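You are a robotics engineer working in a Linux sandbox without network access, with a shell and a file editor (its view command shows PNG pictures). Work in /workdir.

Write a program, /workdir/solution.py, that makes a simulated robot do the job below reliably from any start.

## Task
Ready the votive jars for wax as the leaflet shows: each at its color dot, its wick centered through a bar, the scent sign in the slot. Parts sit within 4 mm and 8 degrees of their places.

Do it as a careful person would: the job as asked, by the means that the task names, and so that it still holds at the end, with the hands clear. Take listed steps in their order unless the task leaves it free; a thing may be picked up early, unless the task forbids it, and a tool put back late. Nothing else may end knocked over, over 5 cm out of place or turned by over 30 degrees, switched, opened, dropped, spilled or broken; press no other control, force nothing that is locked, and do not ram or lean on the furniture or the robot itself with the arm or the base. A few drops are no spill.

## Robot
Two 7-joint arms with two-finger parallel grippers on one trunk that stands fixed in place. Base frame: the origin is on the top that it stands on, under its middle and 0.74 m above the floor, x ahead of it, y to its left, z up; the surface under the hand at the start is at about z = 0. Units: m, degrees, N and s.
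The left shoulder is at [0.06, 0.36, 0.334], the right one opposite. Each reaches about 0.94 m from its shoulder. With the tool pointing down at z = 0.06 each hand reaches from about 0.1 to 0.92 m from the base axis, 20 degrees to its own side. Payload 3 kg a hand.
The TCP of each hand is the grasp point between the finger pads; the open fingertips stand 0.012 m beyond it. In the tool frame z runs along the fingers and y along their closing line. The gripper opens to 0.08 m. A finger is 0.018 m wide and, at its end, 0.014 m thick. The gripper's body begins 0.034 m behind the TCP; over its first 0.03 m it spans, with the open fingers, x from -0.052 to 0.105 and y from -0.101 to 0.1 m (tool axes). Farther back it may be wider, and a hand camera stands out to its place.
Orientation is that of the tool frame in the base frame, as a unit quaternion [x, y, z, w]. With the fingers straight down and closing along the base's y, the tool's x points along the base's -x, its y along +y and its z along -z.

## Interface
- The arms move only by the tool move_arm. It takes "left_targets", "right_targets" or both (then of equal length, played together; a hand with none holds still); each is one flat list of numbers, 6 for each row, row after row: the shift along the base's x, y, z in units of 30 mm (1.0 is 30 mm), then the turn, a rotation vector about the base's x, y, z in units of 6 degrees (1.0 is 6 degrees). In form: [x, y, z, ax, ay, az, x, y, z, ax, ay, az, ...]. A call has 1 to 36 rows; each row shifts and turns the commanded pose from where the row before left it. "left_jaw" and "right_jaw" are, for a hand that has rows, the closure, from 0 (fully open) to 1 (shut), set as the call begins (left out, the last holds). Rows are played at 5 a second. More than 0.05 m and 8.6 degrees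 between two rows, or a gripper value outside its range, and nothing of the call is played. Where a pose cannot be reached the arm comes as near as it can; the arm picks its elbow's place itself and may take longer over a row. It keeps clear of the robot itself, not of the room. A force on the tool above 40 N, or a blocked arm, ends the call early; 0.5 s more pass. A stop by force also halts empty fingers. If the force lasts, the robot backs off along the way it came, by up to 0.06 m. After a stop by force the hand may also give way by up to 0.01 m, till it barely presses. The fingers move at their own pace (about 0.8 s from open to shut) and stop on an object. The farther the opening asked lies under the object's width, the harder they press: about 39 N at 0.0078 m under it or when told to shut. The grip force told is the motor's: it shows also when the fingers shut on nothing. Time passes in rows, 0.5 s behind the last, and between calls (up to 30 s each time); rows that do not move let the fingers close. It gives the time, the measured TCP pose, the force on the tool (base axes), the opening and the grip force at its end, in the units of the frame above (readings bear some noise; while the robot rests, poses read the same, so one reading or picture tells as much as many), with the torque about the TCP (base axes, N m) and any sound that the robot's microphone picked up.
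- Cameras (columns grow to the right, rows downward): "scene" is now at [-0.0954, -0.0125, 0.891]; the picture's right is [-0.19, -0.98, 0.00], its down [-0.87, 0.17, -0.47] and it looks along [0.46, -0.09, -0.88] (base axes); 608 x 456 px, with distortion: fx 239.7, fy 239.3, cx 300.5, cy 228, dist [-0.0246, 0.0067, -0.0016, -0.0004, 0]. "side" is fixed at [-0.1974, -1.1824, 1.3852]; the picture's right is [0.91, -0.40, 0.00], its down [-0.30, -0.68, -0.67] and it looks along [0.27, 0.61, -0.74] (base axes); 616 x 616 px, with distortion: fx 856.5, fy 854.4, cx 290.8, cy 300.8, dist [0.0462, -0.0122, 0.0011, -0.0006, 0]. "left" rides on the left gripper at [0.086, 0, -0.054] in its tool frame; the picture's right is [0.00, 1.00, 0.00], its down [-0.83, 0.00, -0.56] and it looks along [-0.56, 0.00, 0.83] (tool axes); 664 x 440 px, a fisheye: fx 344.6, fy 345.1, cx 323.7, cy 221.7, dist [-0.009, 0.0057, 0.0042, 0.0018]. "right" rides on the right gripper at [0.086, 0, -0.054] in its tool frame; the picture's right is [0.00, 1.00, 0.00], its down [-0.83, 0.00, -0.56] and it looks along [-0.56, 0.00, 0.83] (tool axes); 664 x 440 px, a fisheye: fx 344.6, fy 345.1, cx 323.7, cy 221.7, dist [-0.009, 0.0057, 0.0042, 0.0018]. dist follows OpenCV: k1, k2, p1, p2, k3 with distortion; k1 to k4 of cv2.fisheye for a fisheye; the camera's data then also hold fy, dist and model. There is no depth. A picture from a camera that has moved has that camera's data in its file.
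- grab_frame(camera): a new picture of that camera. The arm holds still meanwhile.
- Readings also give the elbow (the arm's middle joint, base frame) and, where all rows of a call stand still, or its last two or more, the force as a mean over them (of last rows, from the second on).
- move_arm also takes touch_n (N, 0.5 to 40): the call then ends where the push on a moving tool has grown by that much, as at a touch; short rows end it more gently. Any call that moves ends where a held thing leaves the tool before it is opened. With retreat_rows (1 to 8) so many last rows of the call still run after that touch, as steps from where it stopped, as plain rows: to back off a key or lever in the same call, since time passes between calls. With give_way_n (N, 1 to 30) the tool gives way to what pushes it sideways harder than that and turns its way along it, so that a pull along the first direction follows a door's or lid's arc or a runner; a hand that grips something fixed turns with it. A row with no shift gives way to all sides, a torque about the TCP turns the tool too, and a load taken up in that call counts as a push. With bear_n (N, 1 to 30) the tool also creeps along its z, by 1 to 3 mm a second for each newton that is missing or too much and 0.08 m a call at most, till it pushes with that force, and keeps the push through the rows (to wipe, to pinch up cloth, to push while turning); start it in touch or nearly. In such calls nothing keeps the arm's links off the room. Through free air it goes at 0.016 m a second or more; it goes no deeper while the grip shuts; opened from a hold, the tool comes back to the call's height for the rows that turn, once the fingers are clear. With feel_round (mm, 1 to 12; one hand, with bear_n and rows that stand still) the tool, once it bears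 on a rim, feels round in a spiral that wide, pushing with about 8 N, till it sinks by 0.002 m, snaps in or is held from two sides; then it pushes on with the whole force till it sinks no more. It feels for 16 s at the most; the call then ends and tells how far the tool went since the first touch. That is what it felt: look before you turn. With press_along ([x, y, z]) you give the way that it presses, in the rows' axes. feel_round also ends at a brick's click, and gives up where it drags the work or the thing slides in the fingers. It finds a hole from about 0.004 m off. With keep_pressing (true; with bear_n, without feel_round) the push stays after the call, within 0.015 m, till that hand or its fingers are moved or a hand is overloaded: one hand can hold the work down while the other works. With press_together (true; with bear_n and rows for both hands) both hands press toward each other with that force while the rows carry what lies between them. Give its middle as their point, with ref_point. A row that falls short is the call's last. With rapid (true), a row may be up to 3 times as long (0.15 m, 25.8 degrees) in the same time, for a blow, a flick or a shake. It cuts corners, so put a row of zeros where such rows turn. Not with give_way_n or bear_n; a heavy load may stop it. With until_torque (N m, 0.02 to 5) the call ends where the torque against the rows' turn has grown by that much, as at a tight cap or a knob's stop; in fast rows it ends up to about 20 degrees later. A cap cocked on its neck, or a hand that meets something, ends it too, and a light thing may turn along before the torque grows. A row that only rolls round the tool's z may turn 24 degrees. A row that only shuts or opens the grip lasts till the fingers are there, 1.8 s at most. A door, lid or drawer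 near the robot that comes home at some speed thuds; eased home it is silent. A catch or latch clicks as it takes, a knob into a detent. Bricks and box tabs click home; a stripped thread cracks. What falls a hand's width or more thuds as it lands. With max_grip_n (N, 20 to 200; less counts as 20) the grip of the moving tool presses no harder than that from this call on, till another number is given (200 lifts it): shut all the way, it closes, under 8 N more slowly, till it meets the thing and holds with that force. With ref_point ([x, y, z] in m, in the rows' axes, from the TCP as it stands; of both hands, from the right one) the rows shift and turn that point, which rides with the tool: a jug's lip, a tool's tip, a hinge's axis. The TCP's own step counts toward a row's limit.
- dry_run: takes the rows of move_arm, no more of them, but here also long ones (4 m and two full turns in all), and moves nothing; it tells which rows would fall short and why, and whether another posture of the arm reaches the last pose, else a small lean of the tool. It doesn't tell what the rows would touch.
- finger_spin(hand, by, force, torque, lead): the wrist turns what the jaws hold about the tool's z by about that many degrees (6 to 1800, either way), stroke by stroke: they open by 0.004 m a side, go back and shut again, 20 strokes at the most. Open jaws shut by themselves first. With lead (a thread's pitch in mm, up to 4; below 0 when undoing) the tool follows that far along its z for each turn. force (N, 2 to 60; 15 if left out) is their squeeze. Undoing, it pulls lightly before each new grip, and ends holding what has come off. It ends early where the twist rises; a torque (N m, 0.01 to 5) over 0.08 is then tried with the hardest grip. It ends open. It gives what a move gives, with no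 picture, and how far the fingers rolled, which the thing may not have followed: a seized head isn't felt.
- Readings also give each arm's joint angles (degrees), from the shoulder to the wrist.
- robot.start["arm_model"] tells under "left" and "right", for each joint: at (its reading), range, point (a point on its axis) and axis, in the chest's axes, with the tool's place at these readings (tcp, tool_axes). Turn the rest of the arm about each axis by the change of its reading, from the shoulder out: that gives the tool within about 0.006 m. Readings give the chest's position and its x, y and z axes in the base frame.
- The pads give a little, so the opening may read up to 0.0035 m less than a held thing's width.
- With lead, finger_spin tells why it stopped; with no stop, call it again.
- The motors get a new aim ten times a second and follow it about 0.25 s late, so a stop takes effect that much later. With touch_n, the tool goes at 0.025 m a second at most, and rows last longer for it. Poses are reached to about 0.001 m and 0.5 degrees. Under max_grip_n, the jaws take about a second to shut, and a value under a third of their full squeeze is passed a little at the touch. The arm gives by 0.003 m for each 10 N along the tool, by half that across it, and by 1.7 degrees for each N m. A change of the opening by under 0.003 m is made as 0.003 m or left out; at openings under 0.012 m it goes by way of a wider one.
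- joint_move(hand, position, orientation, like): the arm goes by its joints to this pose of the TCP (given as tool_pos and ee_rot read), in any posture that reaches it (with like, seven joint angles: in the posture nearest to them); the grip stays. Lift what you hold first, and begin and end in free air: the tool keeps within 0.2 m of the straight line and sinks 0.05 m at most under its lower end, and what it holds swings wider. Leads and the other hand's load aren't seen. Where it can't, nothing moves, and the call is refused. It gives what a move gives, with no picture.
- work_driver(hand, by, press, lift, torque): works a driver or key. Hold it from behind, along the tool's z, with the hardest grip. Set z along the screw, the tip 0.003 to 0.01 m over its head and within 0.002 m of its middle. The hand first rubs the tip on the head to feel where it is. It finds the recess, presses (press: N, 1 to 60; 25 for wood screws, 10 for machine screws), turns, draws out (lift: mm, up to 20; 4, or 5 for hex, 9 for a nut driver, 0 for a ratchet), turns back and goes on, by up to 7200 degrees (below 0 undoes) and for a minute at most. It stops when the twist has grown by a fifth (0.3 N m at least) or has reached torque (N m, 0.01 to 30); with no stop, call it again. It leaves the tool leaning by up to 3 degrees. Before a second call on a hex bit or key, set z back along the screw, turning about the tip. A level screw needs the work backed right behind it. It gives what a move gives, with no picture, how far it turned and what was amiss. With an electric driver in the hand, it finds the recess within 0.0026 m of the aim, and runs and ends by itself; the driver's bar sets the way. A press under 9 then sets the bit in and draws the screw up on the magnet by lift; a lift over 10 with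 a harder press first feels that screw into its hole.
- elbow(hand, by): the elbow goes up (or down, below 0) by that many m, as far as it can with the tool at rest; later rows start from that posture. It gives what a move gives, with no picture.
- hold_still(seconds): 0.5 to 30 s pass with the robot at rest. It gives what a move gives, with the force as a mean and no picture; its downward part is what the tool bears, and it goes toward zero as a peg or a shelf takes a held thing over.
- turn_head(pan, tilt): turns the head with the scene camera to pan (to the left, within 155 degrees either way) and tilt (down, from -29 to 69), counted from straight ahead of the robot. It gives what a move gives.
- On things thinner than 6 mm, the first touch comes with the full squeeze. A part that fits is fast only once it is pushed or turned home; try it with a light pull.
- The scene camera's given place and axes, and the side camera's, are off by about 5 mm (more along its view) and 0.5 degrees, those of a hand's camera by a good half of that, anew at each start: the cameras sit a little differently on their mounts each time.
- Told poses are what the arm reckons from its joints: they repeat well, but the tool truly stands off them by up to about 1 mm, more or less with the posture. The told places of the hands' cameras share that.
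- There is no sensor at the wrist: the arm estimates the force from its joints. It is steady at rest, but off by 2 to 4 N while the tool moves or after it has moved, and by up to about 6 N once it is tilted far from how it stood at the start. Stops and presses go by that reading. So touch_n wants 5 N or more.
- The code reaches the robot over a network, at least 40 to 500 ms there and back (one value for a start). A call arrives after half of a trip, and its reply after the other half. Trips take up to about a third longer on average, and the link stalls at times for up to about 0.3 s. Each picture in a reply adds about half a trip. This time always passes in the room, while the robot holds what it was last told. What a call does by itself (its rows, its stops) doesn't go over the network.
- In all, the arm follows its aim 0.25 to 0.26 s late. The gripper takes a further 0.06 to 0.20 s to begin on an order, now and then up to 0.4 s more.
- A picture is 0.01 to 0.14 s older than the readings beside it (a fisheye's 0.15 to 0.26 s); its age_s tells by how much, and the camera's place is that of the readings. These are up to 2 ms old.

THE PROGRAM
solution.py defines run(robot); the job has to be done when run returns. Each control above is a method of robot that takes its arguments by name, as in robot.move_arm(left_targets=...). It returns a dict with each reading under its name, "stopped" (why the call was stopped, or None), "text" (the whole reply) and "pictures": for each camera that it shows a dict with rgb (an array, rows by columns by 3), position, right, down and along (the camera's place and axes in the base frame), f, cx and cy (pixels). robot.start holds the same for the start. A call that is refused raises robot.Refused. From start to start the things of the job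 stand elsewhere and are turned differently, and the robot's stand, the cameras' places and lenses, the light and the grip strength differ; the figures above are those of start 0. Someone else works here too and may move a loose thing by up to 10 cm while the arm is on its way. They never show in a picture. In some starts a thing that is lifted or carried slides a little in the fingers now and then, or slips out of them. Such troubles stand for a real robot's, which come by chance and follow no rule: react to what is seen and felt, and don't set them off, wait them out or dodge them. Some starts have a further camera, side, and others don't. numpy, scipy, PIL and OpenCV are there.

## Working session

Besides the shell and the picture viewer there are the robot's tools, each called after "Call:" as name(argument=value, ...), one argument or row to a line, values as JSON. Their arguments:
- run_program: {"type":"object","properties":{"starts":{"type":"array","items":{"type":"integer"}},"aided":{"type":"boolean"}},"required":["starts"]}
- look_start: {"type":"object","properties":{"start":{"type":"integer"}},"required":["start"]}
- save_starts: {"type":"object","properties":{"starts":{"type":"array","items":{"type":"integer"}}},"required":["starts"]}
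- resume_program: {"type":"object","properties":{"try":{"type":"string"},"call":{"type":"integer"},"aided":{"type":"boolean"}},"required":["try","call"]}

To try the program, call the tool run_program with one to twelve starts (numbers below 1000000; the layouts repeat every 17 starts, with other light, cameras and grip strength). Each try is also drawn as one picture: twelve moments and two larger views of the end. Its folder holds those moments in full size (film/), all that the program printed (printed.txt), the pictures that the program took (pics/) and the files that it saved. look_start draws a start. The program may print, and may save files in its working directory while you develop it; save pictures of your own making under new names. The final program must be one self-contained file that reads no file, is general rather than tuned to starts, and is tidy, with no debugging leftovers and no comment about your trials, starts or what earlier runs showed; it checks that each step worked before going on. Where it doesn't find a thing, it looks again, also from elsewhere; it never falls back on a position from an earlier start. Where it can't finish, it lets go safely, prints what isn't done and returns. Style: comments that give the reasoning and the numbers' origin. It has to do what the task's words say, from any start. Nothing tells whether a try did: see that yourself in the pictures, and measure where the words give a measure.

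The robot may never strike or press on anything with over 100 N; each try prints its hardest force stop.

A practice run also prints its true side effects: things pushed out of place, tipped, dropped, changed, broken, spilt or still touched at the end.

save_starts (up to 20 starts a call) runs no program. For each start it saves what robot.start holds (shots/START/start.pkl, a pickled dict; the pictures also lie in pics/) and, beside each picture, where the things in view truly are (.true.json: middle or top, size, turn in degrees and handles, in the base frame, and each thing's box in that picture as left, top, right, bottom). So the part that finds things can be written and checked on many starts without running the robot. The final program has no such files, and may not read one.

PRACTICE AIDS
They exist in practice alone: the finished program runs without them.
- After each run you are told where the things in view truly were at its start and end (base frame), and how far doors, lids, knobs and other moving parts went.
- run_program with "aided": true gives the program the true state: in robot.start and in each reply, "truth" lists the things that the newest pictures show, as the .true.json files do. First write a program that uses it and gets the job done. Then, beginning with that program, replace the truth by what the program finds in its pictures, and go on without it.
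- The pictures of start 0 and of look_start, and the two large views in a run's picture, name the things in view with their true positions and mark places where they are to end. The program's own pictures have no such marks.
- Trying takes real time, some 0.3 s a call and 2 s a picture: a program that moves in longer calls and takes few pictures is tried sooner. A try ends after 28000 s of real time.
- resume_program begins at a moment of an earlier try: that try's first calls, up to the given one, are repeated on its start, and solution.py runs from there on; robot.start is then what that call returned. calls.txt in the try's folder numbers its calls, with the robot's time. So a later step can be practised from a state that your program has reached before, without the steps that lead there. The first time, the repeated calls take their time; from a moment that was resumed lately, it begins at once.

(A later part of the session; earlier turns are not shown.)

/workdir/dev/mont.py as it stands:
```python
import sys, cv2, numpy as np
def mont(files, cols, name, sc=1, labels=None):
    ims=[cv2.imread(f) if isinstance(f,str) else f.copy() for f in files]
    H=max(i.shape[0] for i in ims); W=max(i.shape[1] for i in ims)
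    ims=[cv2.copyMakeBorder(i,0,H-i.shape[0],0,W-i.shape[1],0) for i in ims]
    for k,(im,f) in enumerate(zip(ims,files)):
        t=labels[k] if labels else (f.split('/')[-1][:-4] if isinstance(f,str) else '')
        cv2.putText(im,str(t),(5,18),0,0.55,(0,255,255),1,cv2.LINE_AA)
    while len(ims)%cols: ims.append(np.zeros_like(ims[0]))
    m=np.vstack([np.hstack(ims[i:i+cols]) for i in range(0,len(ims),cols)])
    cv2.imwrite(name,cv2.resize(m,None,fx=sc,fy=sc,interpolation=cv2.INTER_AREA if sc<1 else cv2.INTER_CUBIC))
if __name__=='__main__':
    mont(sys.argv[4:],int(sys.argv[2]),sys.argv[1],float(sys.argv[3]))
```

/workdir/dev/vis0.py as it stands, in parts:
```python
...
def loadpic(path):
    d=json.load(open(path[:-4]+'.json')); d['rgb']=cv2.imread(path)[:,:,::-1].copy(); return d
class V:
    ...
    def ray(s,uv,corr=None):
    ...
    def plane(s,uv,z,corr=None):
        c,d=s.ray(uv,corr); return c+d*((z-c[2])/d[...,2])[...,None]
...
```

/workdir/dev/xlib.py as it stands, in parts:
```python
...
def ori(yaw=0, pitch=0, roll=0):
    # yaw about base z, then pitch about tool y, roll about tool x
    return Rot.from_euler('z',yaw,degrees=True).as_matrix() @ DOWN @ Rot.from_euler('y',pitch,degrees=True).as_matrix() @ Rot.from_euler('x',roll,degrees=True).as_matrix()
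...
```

View /workdir/v/m.png

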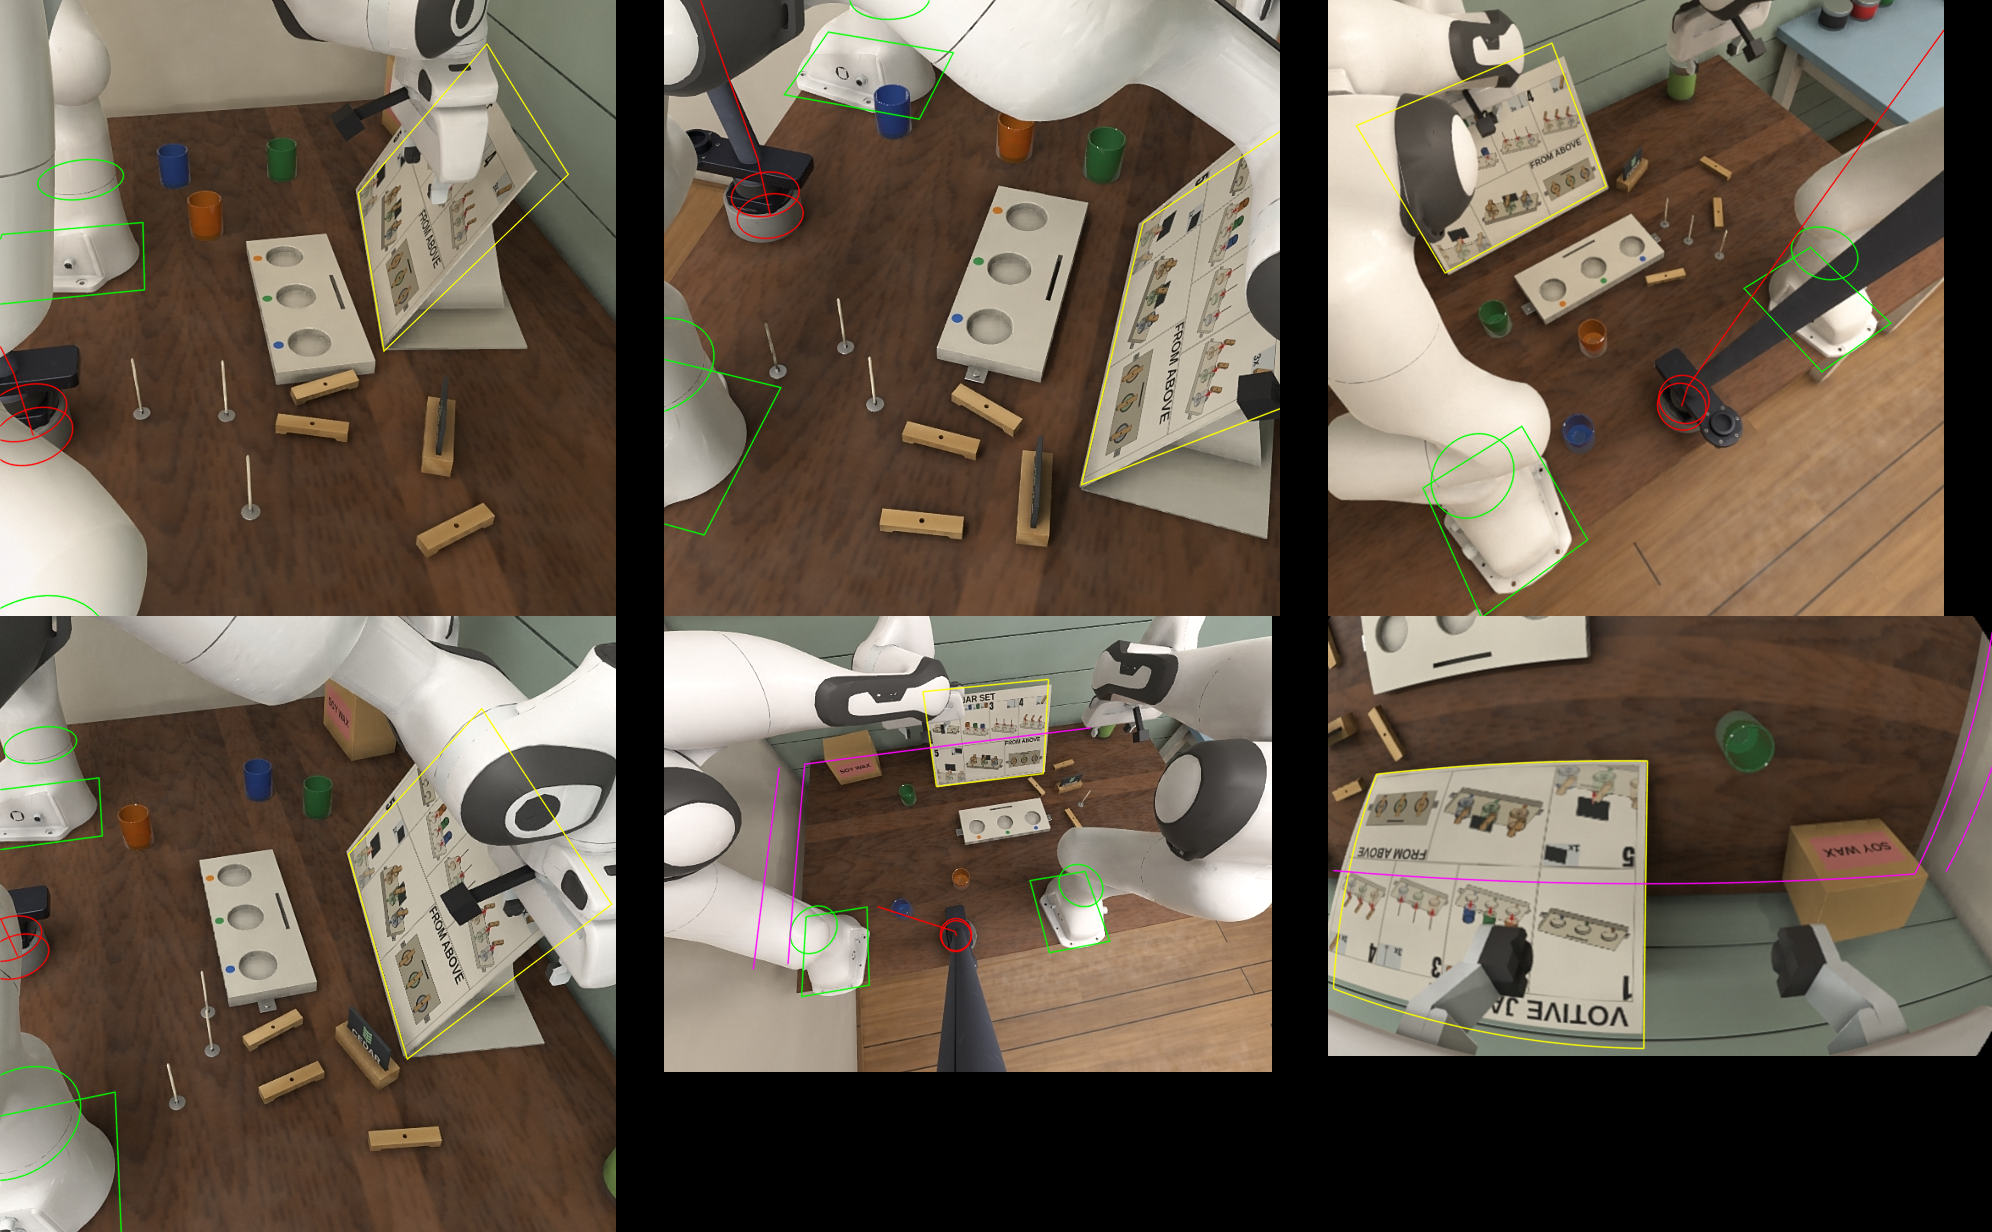

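```bash
cd /workdir/dev; cat > t7.py <<'EOF'
from vis0 import *
def v(s,c): return V(loadpic(f'../shots/{s}/pics/000_{c}.png'))
print('floor edge',v(1,'scene').plane(np.array([[192,400],[193,450]]),-0.74), v(0,'scene').plane(np.array([[182,390],[181,450]]),-0.74),v(10,'scene').plane(np.array([[755-608,292],[640-608,440]]),-0.74))
print('table',v(10,'scene').plane(np.array([[677-608,255]]),0),v(0,'scene').plane(np.array([[114,382]]),0))
a=v(10,'side'); c,d=a.ray(np.array([537.,171.]));
yw=np.radians(-99); ex=np.array([np.cos(yw),np.sin(yw),0]); ey=np.array([-np.sin(yw),np.cos(yw),0]); o=np.array([.573,.264,0])
t=(0.21-(c-o)@ex)/(d@ex); P=c+t*d; print('leaflet top',(P-o)@ey,P[2])
for s,uv in ((9,(1940-1328,215)),(9,(1700-1328,390)),(5,(730-664,90)),(5,(812-664,162))):
    c,d=v(s,'side').ray(np.array(uv,float)); print('post',c+d*(-c[1]/d[1]))
L=pickle.load(open('../runs/005_start3/log.pkl','rb'))
from mont import mont
mont([L[i][2]['rgb'][:,:,::-1].copy() for i in (6,22)]+['../runs/005_start3/film/11_135s.png' if 0 else v(1,'side').rgb[:,:,::-1].copy()],3,'../v/m.png')
EOF
python3 t7.py
```

```text
floor edge [[-0.22353033  0.56304242 -0.74      ]
 [-0.43378929  0.56183069 -0.74      ]] [[-0.15574887  0.69068904 -0.74      ]
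 [-0.42717544  0.6883976  -0.74      ]] [[-0.03849889  0.98276163 -0.74      ]
 [-0.83377794  1.09120609 -0.74      ]]
table [[-0.05518379  0.8618578   0.        ]] [[-0.06754657  0.58632283  0.        ]]
leaflet top 0.05314733028374822 0.26898093424492747
post [-0.1376059   0.          0.69434693]
post [-0.02597708  0.          0.14124406]
post [-1.58512196e-02  1.11022302e-16  2.02154176e-01]
post [0.07779377 0.         0.11244377]
```

View /workdir/v/m.png

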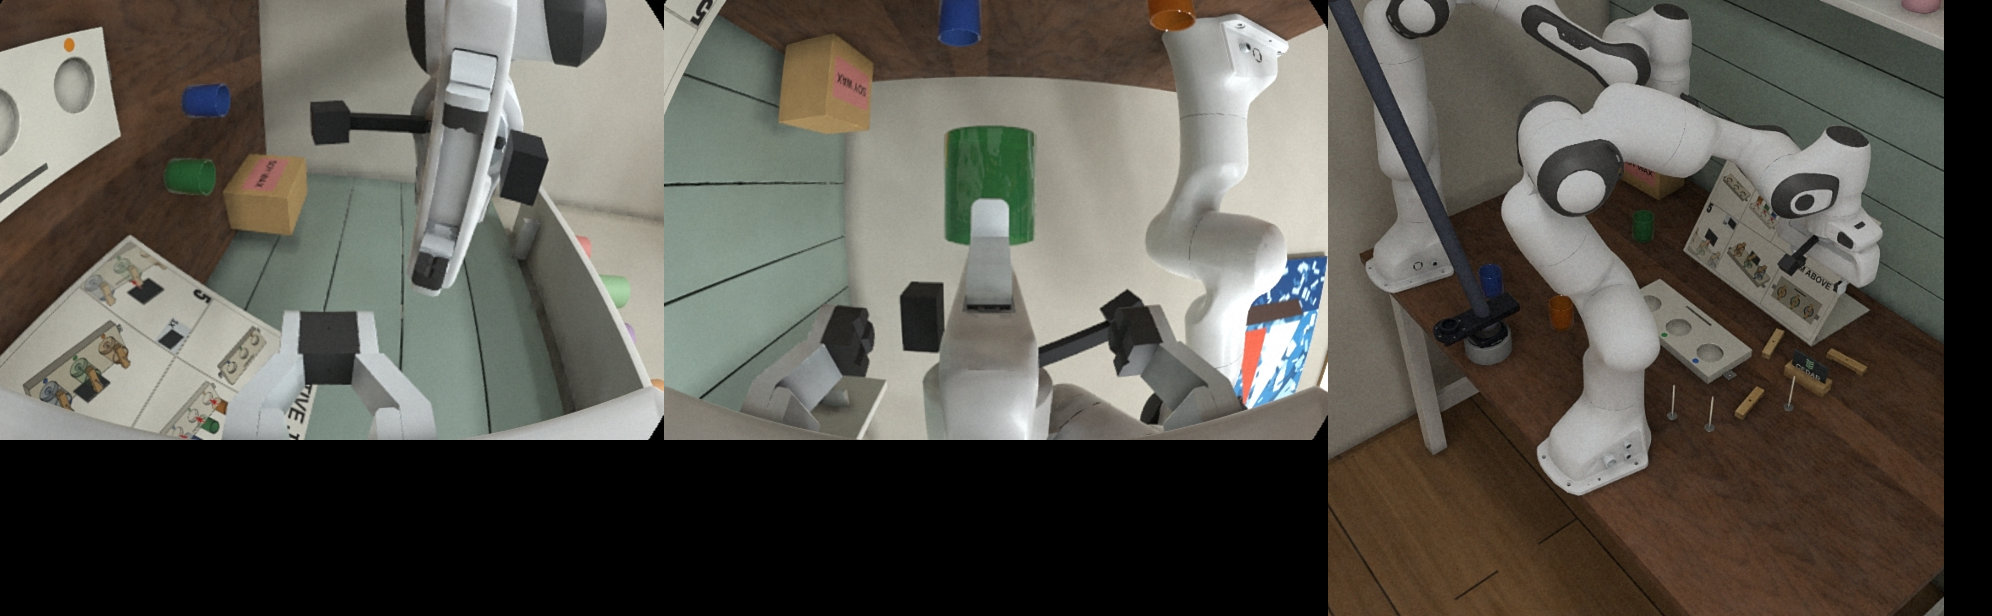

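```bash
mkdir -p /workdir/src && cd /workdir/src && cat > 10_geometry.py <<'EOF'
import itertools
import math

import cv2
import numpy as np
from scipy.spatial.transform import Rotation


# ----------------------------------------------------------------------------
# Poses and solids. A pose is a 4 x 4 matrix; lengths are in m, angles in degrees.
# ----------------------------------------------------------------------------

def pose_of(position=(0, 0, 0), axes=np.eye(3)):
    pose = np.eye(4)
    pose[:3, :3], pose[:3, 3] = axes, position
    return pose


def shift(x=0.0, y=0.0, z=0.0):
    return pose_of((x, y, z))


def turn(axis, degrees):
    return pose_of(axes=Rotation.from_euler(axis, degrees, degrees=True).as_matrix())


def nudge(step):
    """The pose for a shift (first three numbers) and a rotation vector in radians."""
    return pose_of(step[:3], cv2.Rodrigues(np.array(step[3:6], float))[0])


def inverse(pose):
    return np.linalg.inv(pose)


def apply(pose, points):
    """Points through one pose, or through each of a stack of poses."""
    points = np.asarray(points, float)
    if pose.ndim == 2:
        return points @ pose[:3, :3].T + pose[:3, 3]
    return points @ pose[:, :3, :3].transpose(0, 2, 1) + pose[:, None, :3, 3]


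def norm(vectors):
    return np.linalg.norm(vectors, axis=-1)


def unit(vectors):
    return vectors / (norm(vectors)[..., None] + 1e-12)


def wrap(degrees, period=360):
    return (degrees + period / 2) % period - period / 2


def heading(vector):
    return math.degrees(math.atan2(vector[1], vector[0]))


def angle_between(a, b):
    return math.degrees(math.acos(np.clip(unit(a) @ unit(b), -1, 1)))


def apart(a, b):
    """Distance and angle between two poses."""
    cosine = (np.trace(a[:3, :3].T @ b[:3, :3]) - 1) / 2
    return norm(a[:3, 3] - b[:3, 3]), math.degrees(math.acos(np.clip(cosine, -1, 1)))


def ring(count):
    """Unit vectors round the z axis."""
    angles = np.arange(count) * 2 * np.pi / count
    return np.stack([np.cos(angles), np.sin(angles), 0 * angles], 1)


class Solid:
    """A box, or with is_round a cylinder along z, grown all round by pad."""

    def __init__(self, pose, half, is_round=False, pad=0.0, samples=None):
        self.pose, self.half = pose, np.array(half, float)
        self.is_round, self.pad = is_round, pad
        self.radius = norm(self.half[1:] if is_round else self.half) + pad
        self.samples = self._edge_samples() if samples is None else samples

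    def _edge_samples(self):
        # Convex bodies first meet with an edge or a corner, so edge points stand
        # for the whole. Walls and table need none: the hand's own edges meet them.
        if self.half.max() > 0.5:
            return np.zeros((0, 3))
        ticks = [np.linspace(-h, h, 1 + math.ceil(2 * h / 0.008)) for h in self.half]
        if self.is_round:
            rim = ring(max(4, round(2 * np.pi * self.half[0] / 0.008))) * self.half
            return np.vstack([rim + (0, 0, z) for z in (-self.half[2], self.half[2])]
                             + [[(0, 0, z) for z in ticks[2]]])
        grid = np.stack(np.meshgrid(*ticks), -1).reshape(-1, 3)
        return grid[(np.abs(grid) >= self.half - 1e-9).sum(1) >= 2]

    def at(self, pose, pad=0.0):
        return Solid(pose @ self.pose, self.half, self.is_round, self.pad + pad, self.samples)

    def local_distance(self, points):
        if self.is_round:
            over = np.stack([np.hypot(points[..., 0], points[..., 1]) - self.half[0],
                             np.abs(points[..., 2]) - self.half[2]], -1)
        else:
            over = np.abs(points) - self.half
        return norm(np.maximum(over, 0)) + np.minimum(over.max(-1), 0) - self.pad

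    def distance(self, points):
        """Signed distance of points from the surface."""
        return self.local_distance((points - self.pose[:3, 3]) @ self.pose[:3, :3])


def box(xs, ys, zs, pad=0.0):
    low, high = np.sort([xs, ys, zs], axis=1).T
    return Solid(shift(*(low + high) / 2), (high - low) / 2, pad=pad)


def cylinder(radius, zs, pad=0.0):
    return Solid(shift(z=sum(zs) / 2), (radius, radius, abs(zs[1] - zs[0]) / 2), True, pad)


def capsule(start, end, radius):
    start, end = np.array(start, float), np.array(end, float)
    along = unit(end - start)
    across = unit(np.cross(along, np.eye(3)[np.argmin(np.abs(along))]))
    axes = np.stack([across, np.cross(along, across), along], 1)
    return Solid(pose_of((start + end) / 2, axes), (0, 0, norm(end - start) / 2), pad=radius)


def placed(solids, pose, pad=0.0):
    return [solid.at(pose, pad) for solid in solids]


def clearance(poses, carried, obstacles, enough):
    """For each pose, the gap (told up to enough) between carried solids and obstacles."""
    gaps = np.full(len(poses), enough)
    for solid in carried:
        frames = poses @ solid.pose
        for obstacle in obstacles:
            near = np.flatnonzero(obstacle.distance(frames[:, :3, 3]) - solid.radius < gaps)
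            near = near[gaps[near] > -0.01]
            if not len(near):
                continue
            relative = inverse(obstacle.pose) @ frames[near]
            gap = obstacle.local_distance(apply(relative, solid.samples)).min(1) - solid.pad
            if len(obstacle.samples):
                theirs = (obstacle.samples - relative[:, None, :3, 3]) @ relative[:, :3, :3]
                gap = np.minimum(gap, solid.local_distance(theirs).min(1) - obstacle.pad)
            gaps[near] = np.minimum(gaps[near], gap)
    return gaps
EOF
cat > 20_robot_shape.py <<'EOF'


# ----------------------------------------------------------------------------
# The robot's shape and reach
# ----------------------------------------------------------------------------

HANDS = ("left", "right")
FULL_OPENING = 0.08
FINGERTIP = 0.012                       # beyond the TCP
TOOL_DOWN = np.diag([-1.0, 1.0, -1.0])  # fingers down, closing along the base's y
# The hand camera's nominal mount: it looks 34 degrees off the fingers' direction.
CAMERA_MOUNT = shift(0.086, 0, -0.054) @ turn("y", -34.2) @ turn("z", 90)

# Outlines within the given envelope of the gripper, as one hand's camera shows the other.
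HAND_BODY = [
    box((-0.020, 0.020), (-0.094, 0.094), (-0.042, -0.034)),
    box((-0.025, 0.025), (-0.102, 0.102), (-0.062, -0.040)),
    box((-0.032, 0.032), (-0.102, 0.102), (-0.105, -0.060)),
    box((-0.053, -0.020), (-0.018, 0.018), (-0.090, -0.039)),   # block on its back
    box((0.070, 0.110), (-0.015, 0.015), (-0.088, -0.043)),     # camera
    box((0.030, 0.080), (-0.010, 0.010), (-0.100, -0.062)),     # camera bracket
    capsule((0, 0, -0.135), (0, 0, -0.240), 0.052),             # last link
]
FINGER = [box((-0.009, 0.009), (0, 0.014), (-0.006, FINGERTIP)),
          box((-0.010, 0.010), (0.002, 0.020), (-0.016, -0.006)),
          box((-0.0105, 0.0105), (0.006, 0.027), (-0.034, -0.016))]
# The head's post: its foot, the plate on that, and the pole that leans back.
HEAD_POST = [cylinder(0.05, (0, 0.09)), box((-0.10, 0.08), (-0.028, 0.028), (0.085, 0.115)),
             capsule((-0.01, 0, 0.1), (-0.165, 0, 0.85), 0.028)]


def fingers(opening):
    return [solid.at(turn("z", side) @ shift(y=opening / 2))
            for solid in FINGER for side in (0, 180)]


def tool_poses(states):
    """Poses from rows of (x, y, z, yaw, pitch, roll).

    All angles zero is fingers down with the camera toward the robot. Pitch turns
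    about the closing line; above zero it lifts the camera over the fingertips.
    """
    states = np.atleast_2d(states)
    poses = np.tile(np.eye(4), (len(states), 1, 1))
    angles = states[:, 3:] * (1, 1, -1)
    poses[:, :3, :3] = Rotation.from_euler("ZYX", angles, degrees=True).as_matrix() @ TOOL_DOWN
    poses[:, :3, 3] = states[:, :3]
    return poses


def states_of(poses):
    poses = poses.reshape(-1, 4, 4)
    angles = Rotation.from_matrix(poses[:, :3, :3] @ TOOL_DOWN).as_euler("ZYX", degrees=True)
    return np.hstack([poses[:, :3, 3], angles * (1, 1, -1)])


class ArmModel:
    """Where an arm's links are: as its joints read, or for a planned pose of the tool."""

    # From the joints' places in arm_model: shoulder to elbow, elbow to wrist, and
    # the last joint's offset from the wrist, beside and along the tool.
    UPPER, FORE, BESIDE, ALONG = 0.3266, 0.3928, 0.088, 0.207
    # The elbow's range leaves 0.213 to 0.719 m between shoulder and wrist.
    SPAN = (0.232, 0.695)

    def __init__(self, model, chest):
        self.model, self.chest = model, np.array(chest)
        self.shoulder = self.chest + model["point"][1]
        # The last joint's range, as a turn of the tool against the arm's plane.
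        sense = -np.array(model["axis"][6]) @ np.array(model["tool_axes"][2])
        low, high = np.sort(np.sign(sense) * np.array(model["range"][6]))
        self.twist_range = max(low + 12, -170), min(high - 12, 170)
        foot = shift(*self.shoulder[:2])
        self.pedestal = placed([cylinder(0.074, (0, 0.06)), cylinder(0.062, (0.06, 0.30)),
                                box((-0.155, 0.01), (-0.095, 0.095), (0, 0.10))], foot)
        # The shoulder turns with the arm; its x points the way that the arm reaches.
        self.shoulder_solids = [capsule((0, -0.065, 0), (0, 0.065, 0), 0.066),
                                capsule((0, -0.035, -0.07), (0, 0.035, -0.07), 0.062)]

    def links(self, angles):
        """Solids round the moving links at these joint readings, and the tool's pose."""
        pose, points, axes = shift(*self.chest), [], []
        for angle, at, point, axis in zip(angles, self.model["at"], self.model["point"],
                                          self.model["axis"]):
            points.append(apply(pose, point))
            axes.append(pose[:3, :3] @ axis)
            spin = nudge(np.r_[0, 0, 0, np.radians(angle - at) * np.array(axis)])
            pose = pose @ shift(*point) @ spin @ shift(*-np.array(point))
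        solids = [capsule(points[i] - 0.065 * axes[i], points[i] + 0.065 * axes[i], 0.064)
                  for i in (1, 3, 5)]
        solids += [capsule(points[1], points[2], 0.068), capsule(points[2], points[3], 0.068),
                   capsule(points[3], points[5], 0.075),
                   capsule(points[1] - (0, 0, 0.07), points[1], 0.09)]
        tool = pose @ pose_of(self.model["tcp"], np.array(self.model["tool_axes"]).T)
        return solids + placed(HAND_BODY + fingers(0.04), tool)

    def posture(self, poses):
        """The elbow-up posture that the arm prefers, for each of a stack of tool poses."""
        along = poses[:, :3, 2]
        joint = poses[:, :3, 3] - self.ALONG * along - self.shoulder
        fore = unit(joint * (1, 1, 0)) + (0, 0, -0.6)
        for _ in range(12):
            # The wrist's offset lies in the plane of the forearm and the tool.
            beside = unit(fore - along * (fore * along).sum(1, keepdims=True))
            wrist = joint - self.BESIDE * beside
            span = norm(wrist)
            outward = unit(wrist * (1, 1, 0))
            cosine = (self.UPPER ** 2 + span ** 2 - self.FORE ** 2) / (2 * self.UPPER * span)
            rise = np.arcsin(wrist[:, 2] / span) + np.arccos(np.clip(cosine, -1, 1))
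            elbow = self.UPPER * (outward * np.cos(rise)[:, None]
                                  + np.outer(np.sin(rise), (0, 0, 1)))
            # The forearm's own axis passes 12 degrees above the line from the elbow.
            slope = np.arctan2((wrist - elbow)[:, 2], ((wrist - elbow) * outward).sum(1)) - 0.212
            fore = outward * np.cos(slope)[:, None] + np.outer(np.sin(slope), (0, 0, 1))
        sideways = np.cross((0, 0, 1), outward)
        hinge = np.cross(beside, along)
        bend = np.degrees(np.arccos(np.clip((fore * along).sum(1), -1, 1)))
        roll = np.degrees(np.arccos(np.clip((hinge * sideways).sum(1), -1, 1)))
        twist = np.degrees(np.arctan2((beside * poses[:, :3, 1]).sum(1) * -1,
                                      (beside * poses[:, :3, 0]).sum(1) * -1))
        # Ease: 0 at a limit, 1 well inside all of them. A straight wrist is singular.
        ease = np.minimum.reduce([
            (span - self.SPAN[0]) / 0.05, (self.SPAN[1] - span) / 0.05, (bend - 18) / 15,
            (135 - bend) / 20, (115 - roll) / 35, (norm(wrist[:, :2]) - 0.12) / 0.06,
            (twist - self.twist_range[0]) / 25, (self.twist_range[1] - twist) / 25])
        balls = [(wrist + side * hinge, 0.056) for side in (-0.06, 0, 0.06)]
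        balls += [(wrist + (elbow - wrist) * share, 0.07) for share in (0.25, 0.5, 0.75)]
        balls += [(elbow + side * sideways, 0.066) for side in (-0.065, 0.065)]
        return dict(ease=np.minimum(ease, 1), twist=twist, outward=outward, sideways=sideways,
                    centres=np.stack([c for c, _ in balls], 1) + self.shoulder,
                    radii=np.array([r for _, r in balls]))

    def room(self, poses, obstacles, enough):
        """The ease of each pose, and the arm's gap from obstacles and its own pedestal."""
        posture = self.posture(poses)
        gaps = np.full(len(poses), enough)
        for obstacle in obstacles + self.pedestal:
            gaps = np.minimum(gaps, (obstacle.distance(posture["centres"])
                                     - posture["radii"]).min(1))
        frames = np.tile(shift(*self.shoulder), (len(poses), 1, 1))
        frames[:, :3, 0], frames[:, :3, 1] = posture["outward"], posture["sideways"]
        own = clearance(inverse(frames) @ poses, HAND_BODY, self.shoulder_solids, enough)
        return posture["ease"], np.minimum(gaps, own)
EOF
cd ../dev; cat > t8.py <<'EOF'
exec(open('../src/10_geometry.py').read()+open('../src/20_robot_shape.py').read())
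import pickle
from xlib import ori
print(np.abs(tool_poses([0,0,0,30,20,10])[0,:3,:3]-ori(30,20,10)).max(), states_of(tool_poses([0,0,0,30,20,10])))
print(CAMERA_MOUNT.round(3))
d=pickle.load(open('../shots/4/start.pkl','rb'))
A={h:ArmModel(d['arm_model'][h],d['chest position']) for h in HANDS}
print({h:A[h].twist_range for h in HANDS})
L=pickle.load(open('../runs/004_start4/log.pkl','rb'))
for l in L[1:17]+L[21:]:
    h=l[1]; r=l[3]; T=pose_of(r[h+'_tool_pos'],Rotation.from_quat(r[h+'_ee_rot']).as_matrix())
    p=A[h].posture(T[None]); lk=A[h].links(r[h+'_joint angles'])
    print(h,states_of(T)[0,3:].round(),r[h+'_joint angles'],p['twist'].round(),p['ease'].round(2),(p['centres'][0,-2:].mean(0)-r[h+'_elbow']).round(3), np.round(apart(lk[7].pose,T@HAND_BODY[0].pose),3))
EOF
python3 t8.py
```

```text
1.1102230246251565e-16 [[ 0.  0.  0. 30. 20. 10.]]
[[ 0.    -0.827 -0.562  0.086]
 [ 1.     0.     0.     0.   ]
 [ 0.    -0.562  0.827 -0.054]
 [ 0.     0.     0.     1.   ]]
{'left': (-170, np.float64(107.0)), 'right': (np.float64(-107.0), 170)}
right [ 0. 27. -0.] [19.2, 6.1, 22.3, 123.7, 16.1, 71.9, 33.8] [-32.] [1.] [-0.007  0.009  0.   ] [0.001 0.   ]
right [ 0. 22.  0.] [21.6, 18.3, 21.0, 129.3, 10.3, 50.4, 34.6] [-29.] [1.] [-0.022  0.026  0.002] [0.001 0.081]
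right [-0.  0. -0.] [29.2, 2.9, 22.2, 147.9, -1.4, 29.7, 53.0] [-51.] [0.78] [-0.005  0.004 -0.   ] [0.001 0.   ]
right [-53.  14.  14.] [26.6, 16.6, 17.1, 129.5, 13.7, 48.1, 84.9] [-81.] [1.] [-0.017  0.019  0.001] [0. 0.]
right [ 53.  14. -14.] [13.4, 16.2, 28.4, 131.4, 4.8, 50.3, -13.4] [21.] [1.] [-0.027  0.031  0.003] [0. 0.]
right [84. 35.  0.] [31.1, 26.3, 27.9, 111.5, -26.0, 79.8, -11.5] [19.] [1.] [-0.046  0.029  0.006] [0. 0.]
right [ 26.  -1. -17.] [21.8, -20.2, 21.4, 161.7, 40.3, 38.2, -16.6] [10.] [0.9] [ 0.026 -0.032  0.002] [0.    0.066]
right [ 0.  0. -0.] [24.0, 13.7, 22.6, 143.4, -12.5, 24.4, 57.5] [-48.] [0.38] [-0.025  0.022  0.002] [0.001 0.   ]
left [-0. 27. -0.] [30.4, 7.9, 12.4, 121.0, 16.9, 72.5, 34.6] [33.] [1.] [-0.005 -0.006 -0.   ] [0.    0.168]
left [-0. 22.  0.] [31.9, 19.1, 12.2, 126.6, 14.1, 51.4, 33.6] [30.] [1.] [-0.014 -0.015  0.001] [0.001 0.171]
left [ 0.  0. -0.] [40.9, 5.0, 12.1, 144.8, -1.4, 30.6, 54.6] [53.] [0.84] [-0.005 -0.003 -0.   ] [0.001 0.093]
left [-54.  14.  14.] [28.3, 16.7, 15.5, 128.5, 9.4, 51.7, -15.1] [-19.] [1.] [-0.016 -0.017  0.001] [0.001 0.132]
left [ 53.  14. -14.] [42.4, 18.0, 2.9, 126.1, 18.8, 49.9, 83.0] [82.] [0.99] [-0.003 -0.003  0.   ] [0.001 0.059]
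left [-84.  34.  -0.] [41.4, 26.8, 18.2, 108.0, -21.8, 79.6, -13.8] [-19.] [1.] [-0.03  -0.019  0.003] [0.001 0.118]
left [ 26.  -1. -17.] [51.8, 15.3, 9.5, 116.7, -4.3, 65.4, 90.2] [88.] [0.74] [-0.01  -0.006  0.001] [0.    0.108]
left [-0.  0. -0.] [40.6, 14.3, 8.8, 140.6, -5.3, 25.5, 53.8] [50.] [0.49] [-0.01  -0.009  0.   ] [0.001 0.117]
left [-86. -75.  -0.] [120.1, -65.2, -85.1, 158.7, -15.0, -12.0, -57.6] [-134.] [0.19] [-0.223 -0.197  0.187] [0.   0.12]
left [-86. -87.  -8.] [126.9, -89.3, -90.7, 164.4, 4.0, -33.0, -93.7] [-153.] [-0.44] [-0.254 -0.204  0.323] [0.    0.046]
left [-90. -56.  -0.] [115.1, -52.2, -86.8, 160.1, 9.9, -0.7, -81.9] [-135.] [0.62] [-0.146 -0.211  0.127] [0.    0.075]
```

```bash
cd /workdir; ls -la . src dev runs; cat src/10_geometry.py
```

```text
.:
total 44
drwxr-xr-x  9 agent agent 4096 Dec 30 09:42 .
drwxr-xr-x 22 root  root  4096 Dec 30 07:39 ..
drwxr-xr-x  2 agent agent 4096 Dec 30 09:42 dev
drwxr-xr-x  2 agent agent 4096 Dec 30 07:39 pics
drwxr-xr-x  7 agent agent 4096 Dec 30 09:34 runs
drwxr-xr-x 19 agent agent 4096 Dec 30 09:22 shots
-rw-r--r--  1 agent agent 5099 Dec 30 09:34 solution.py
drwxr-xr-x  2 agent agent 4096 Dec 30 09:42 src
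drwxr-xr-x  3 agent agent 4096 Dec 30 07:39 start0
drwxr-xr-x  2 agent agent 4096 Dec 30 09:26 v

dev:
total 72
drwxr-xr-x 2 agent agent 4096 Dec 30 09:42 .
drwxr-xr-x 9 agent agent 4096 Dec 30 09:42 ..
-rw-r--r-- 1 agent agent 1313 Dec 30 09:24 e1.py
-rw-r--r-- 1 agent agent 1446 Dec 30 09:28 e2.py
-rw-r--r-- 1 agent agent 3597 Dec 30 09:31 e3.py
-rw-r--r-- 1 agent agent 2617 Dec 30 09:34 e4.py
-rw-r--r-- 1 agent agent  291 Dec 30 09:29 logm.py
-rw-r--r-- 1 agent agent  843 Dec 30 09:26 mont.py
-rw-r--r-- 1 agent agent  447 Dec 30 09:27 t1.py
-rw-r--r-- 1 agent agent 2794 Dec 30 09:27 t2.py
-rw-r--r-- 1 agent agent 3229 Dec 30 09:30 t3.py
-rw-r--r-- 1 agent agent 1237 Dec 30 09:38 t4.py
-rw-r--r-- 1 agent agent 1027 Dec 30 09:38 t5.py
-rw-r--r-- 1 agent agent 1598 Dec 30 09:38 t6.py
-rw-r--r-- 1 agent agent 1039 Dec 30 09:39 t7.py
-rw-r--r-- 1 agent agent  865 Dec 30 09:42 t8.py
-rw-r--r-- 1 agent agent 2809 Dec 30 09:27 vis0.py
-rw-r--r-- 1 agent agent 2482 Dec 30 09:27 xlib.py

runs:
total 28
drwxr-xr-x 7 agent agent 4096 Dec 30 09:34 .
drwxr-xr-x 9 agent agent 4096 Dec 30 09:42 ..
drwxr-xr-x 3 agent agent 4096 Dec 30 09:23 002_start10
drwxr-xr-x 4 agent agent 4096 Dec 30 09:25 003_start5
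drwxr-xr-x 4 agent agent 4096 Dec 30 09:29 004_start4
drwxr-xr-x 4 agent agent 4096 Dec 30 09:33 005_start3
drwxr-xr-x 4 agent agent 4096 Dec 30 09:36 006_start13

src:
total 24
drwxr-xr-x 2 agent agent 4096 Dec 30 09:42 .
drwxr-xr-x 9 agent agent 4096 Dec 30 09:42 ..
-rw-r--r-- 1 agent agent 5465 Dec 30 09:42 10_geometry.py
-rw-r--r-- 1 agent agent 8039 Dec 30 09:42 20_robot_shape.py
import itertools
import math

import cv2
import numpy as np
from scipy.spatial.transform import Rotation


# ----------------------------------------------------------------------------
# Poses and solids. A pose is a 4 x 4 matrix; lengths are in m, angles in degrees.
# ----------------------------------------------------------------------------

def pose_of(position=(0, 0, 0), axes=np.eye(3)):
    pose = np.eye(4)
    pose[:3, :3], pose[:3, 3] = axes, position
    return pose


def shift(x=0.0, y=0.0, z=0.0):
    return pose_of((x, y, z))


def turn(axis, degrees):
    return pose_of(axes=Rotation.from_euler(axis, degrees, degrees=True).as_matrix())


def nudge(step):
    """The pose for a shift (first three numbers) and a rotation vector in radians."""
    return pose_of(step[:3], cv2.Rodrigues(np.array(step[3:6], float))[0])


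def inverse(pose):
    return np.linalg.inv(pose)


def apply(pose, points):
    """Points through one pose, or through each of a stack of poses."""
    points = np.asarray(points, float)
    if pose.ndim == 2:
        return points @ pose[:3, :3].T + pose[:3, 3]
    return points @ pose[:, :3, :3].transpose(0, 2, 1) + pose[:, None, :3, 3]


def norm(vectors):
    return np.linalg.norm(vectors, axis=-1)


def unit(vectors):
    return vectors / (norm(vectors)[..., None] + 1e-12)


def wrap(degrees, period=360):
    return (degrees + period / 2) % period - period / 2


def heading(vector):
    return math.degrees(math.atan2(vector[1], vector[0]))


def angle_between(a, b):
    return math.degrees(math.acos(np.clip(unit(a) @ unit(b), -1, 1)))


def apart(a, b):
    """Distance and angle between two poses."""
    cosine = (np.trace(a[:3, :3].T @ b[:3, :3]) - 1) / 2
    return norm(a[:3, 3] - b[:3, 3]), math.degrees(math.acos(np.clip(cosine, -1, 1)))


def ring(count):
    """Unit vectors round the z axis."""
    angles = np.arange(count) * 2 * np.pi / count
    return np.stack([np.cos(angles), np.sin(angles), 0 * angles], 1)


class Solid:
    """A box, or with is_round a cylinder along z, grown all round by pad."""

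    def __init__(self, pose, half, is_round=False, pad=0.0, samples=None):
        self.pose, self.half = pose, np.array(half, float)
        self.is_round, self.pad = is_round, pad
        self.radius = norm(self.half[1:] if is_round else self.half) + pad
        self.samples = self._edge_samples() if samples is None else samples

    def _edge_samples(self):
        # Convex bodies first meet with an edge or a corner, so edge points stand
        # for the whole. Walls and table need none: the hand's own edges meet them.
        if self.half.max() > 0.5:
            return np.zeros((0, 3))
        ticks = [np.linspace(-h, h, 1 + math.ceil(2 * h / 0.008)) for h in self.half]
        if self.is_round:
            rim = ring(max(4, round(2 * np.pi * self.half[0] / 0.008))) * self.half
            return np.vstack([rim + (0, 0, z) for z in (-self.half[2], self.half[2])]
                             + [[(0, 0, z) for z in ticks[2]]])
        grid = np.stack(np.meshgrid(*ticks), -1).reshape(-1, 3)
        return grid[(np.abs(grid) >= self.half - 1e-9).sum(1) >= 2]

    def at(self, pose, pad=0.0):
        return Solid(pose @ self.pose, self.half, self.is_round, self.pad + pad, self.samples)

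    def local_distance(self, points):
        if self.is_round:
            over = np.stack([np.hypot(points[..., 0], points[..., 1]) - self.half[0],
                             np.abs(points[..., 2]) - self.half[2]], -1)
        else:
            over = np.abs(points) - self.half
        return norm(np.maximum(over, 0)) + np.minimum(over.max(-1), 0) - self.pad

    def distance(self, points):
        """Signed distance of points from the surface."""
        return self.local_distance((points - self.pose[:3, 3]) @ self.pose[:3, :3])


def box(xs, ys, zs, pad=0.0):
    low, high = np.sort([xs, ys, zs], axis=1).T
    return Solid(shift(*(low + high) / 2), (high - low) / 2, pad=pad)


def cylinder(radius, zs, pad=0.0):
    return Solid(shift(z=sum(zs) / 2), (radius, radius, abs(zs[1] - zs[0]) / 2), True, pad)


def capsule(start, end, radius):
    start, end = np.array(start, float), np.array(end, float)
    along = unit(end - start)
    across = unit(np.cross(along, np.eye(3)[np.argmin(np.abs(along))]))
    axes = np.stack([across, np.cross(along, across), along], 1)
    return Solid(pose_of((start + end) / 2, axes), (0, 0, norm(end - start) / 2), pad=radius)


def placed(solids, pose, pad=0.0):
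    return [solid.at(pose, pad) for solid in solids]


def clearance(poses, carried, obstacles, enough):
    """For each pose, the gap (told up to enough) between carried solids and obstacles."""
    gaps = np.full(len(poses), enough)
    for solid in carried:
        frames = poses @ solid.pose
        for obstacle in obstacles:
            near = np.flatnonzero(obstacle.distance(frames[:, :3, 3]) - solid.radius < gaps)
            near = near[gaps[near] > -0.01]
            if not len(near):
                continue
            relative = inverse(obstacle.pose) @ frames[near]
            gap = obstacle.local_distance(apply(relative, solid.samples)).min(1) - solid.pad
            if len(obstacle.samples):
                theirs = (obstacle.samples - relative[:, None, :3, 3]) @ relative[:, :3, :3]
                gap = np.minimum(gap, solid.local_distance(theirs).min(1) - obstacle.pad)
            gaps[near] = np.minimum(gaps[near], gap)
    return gaps
```

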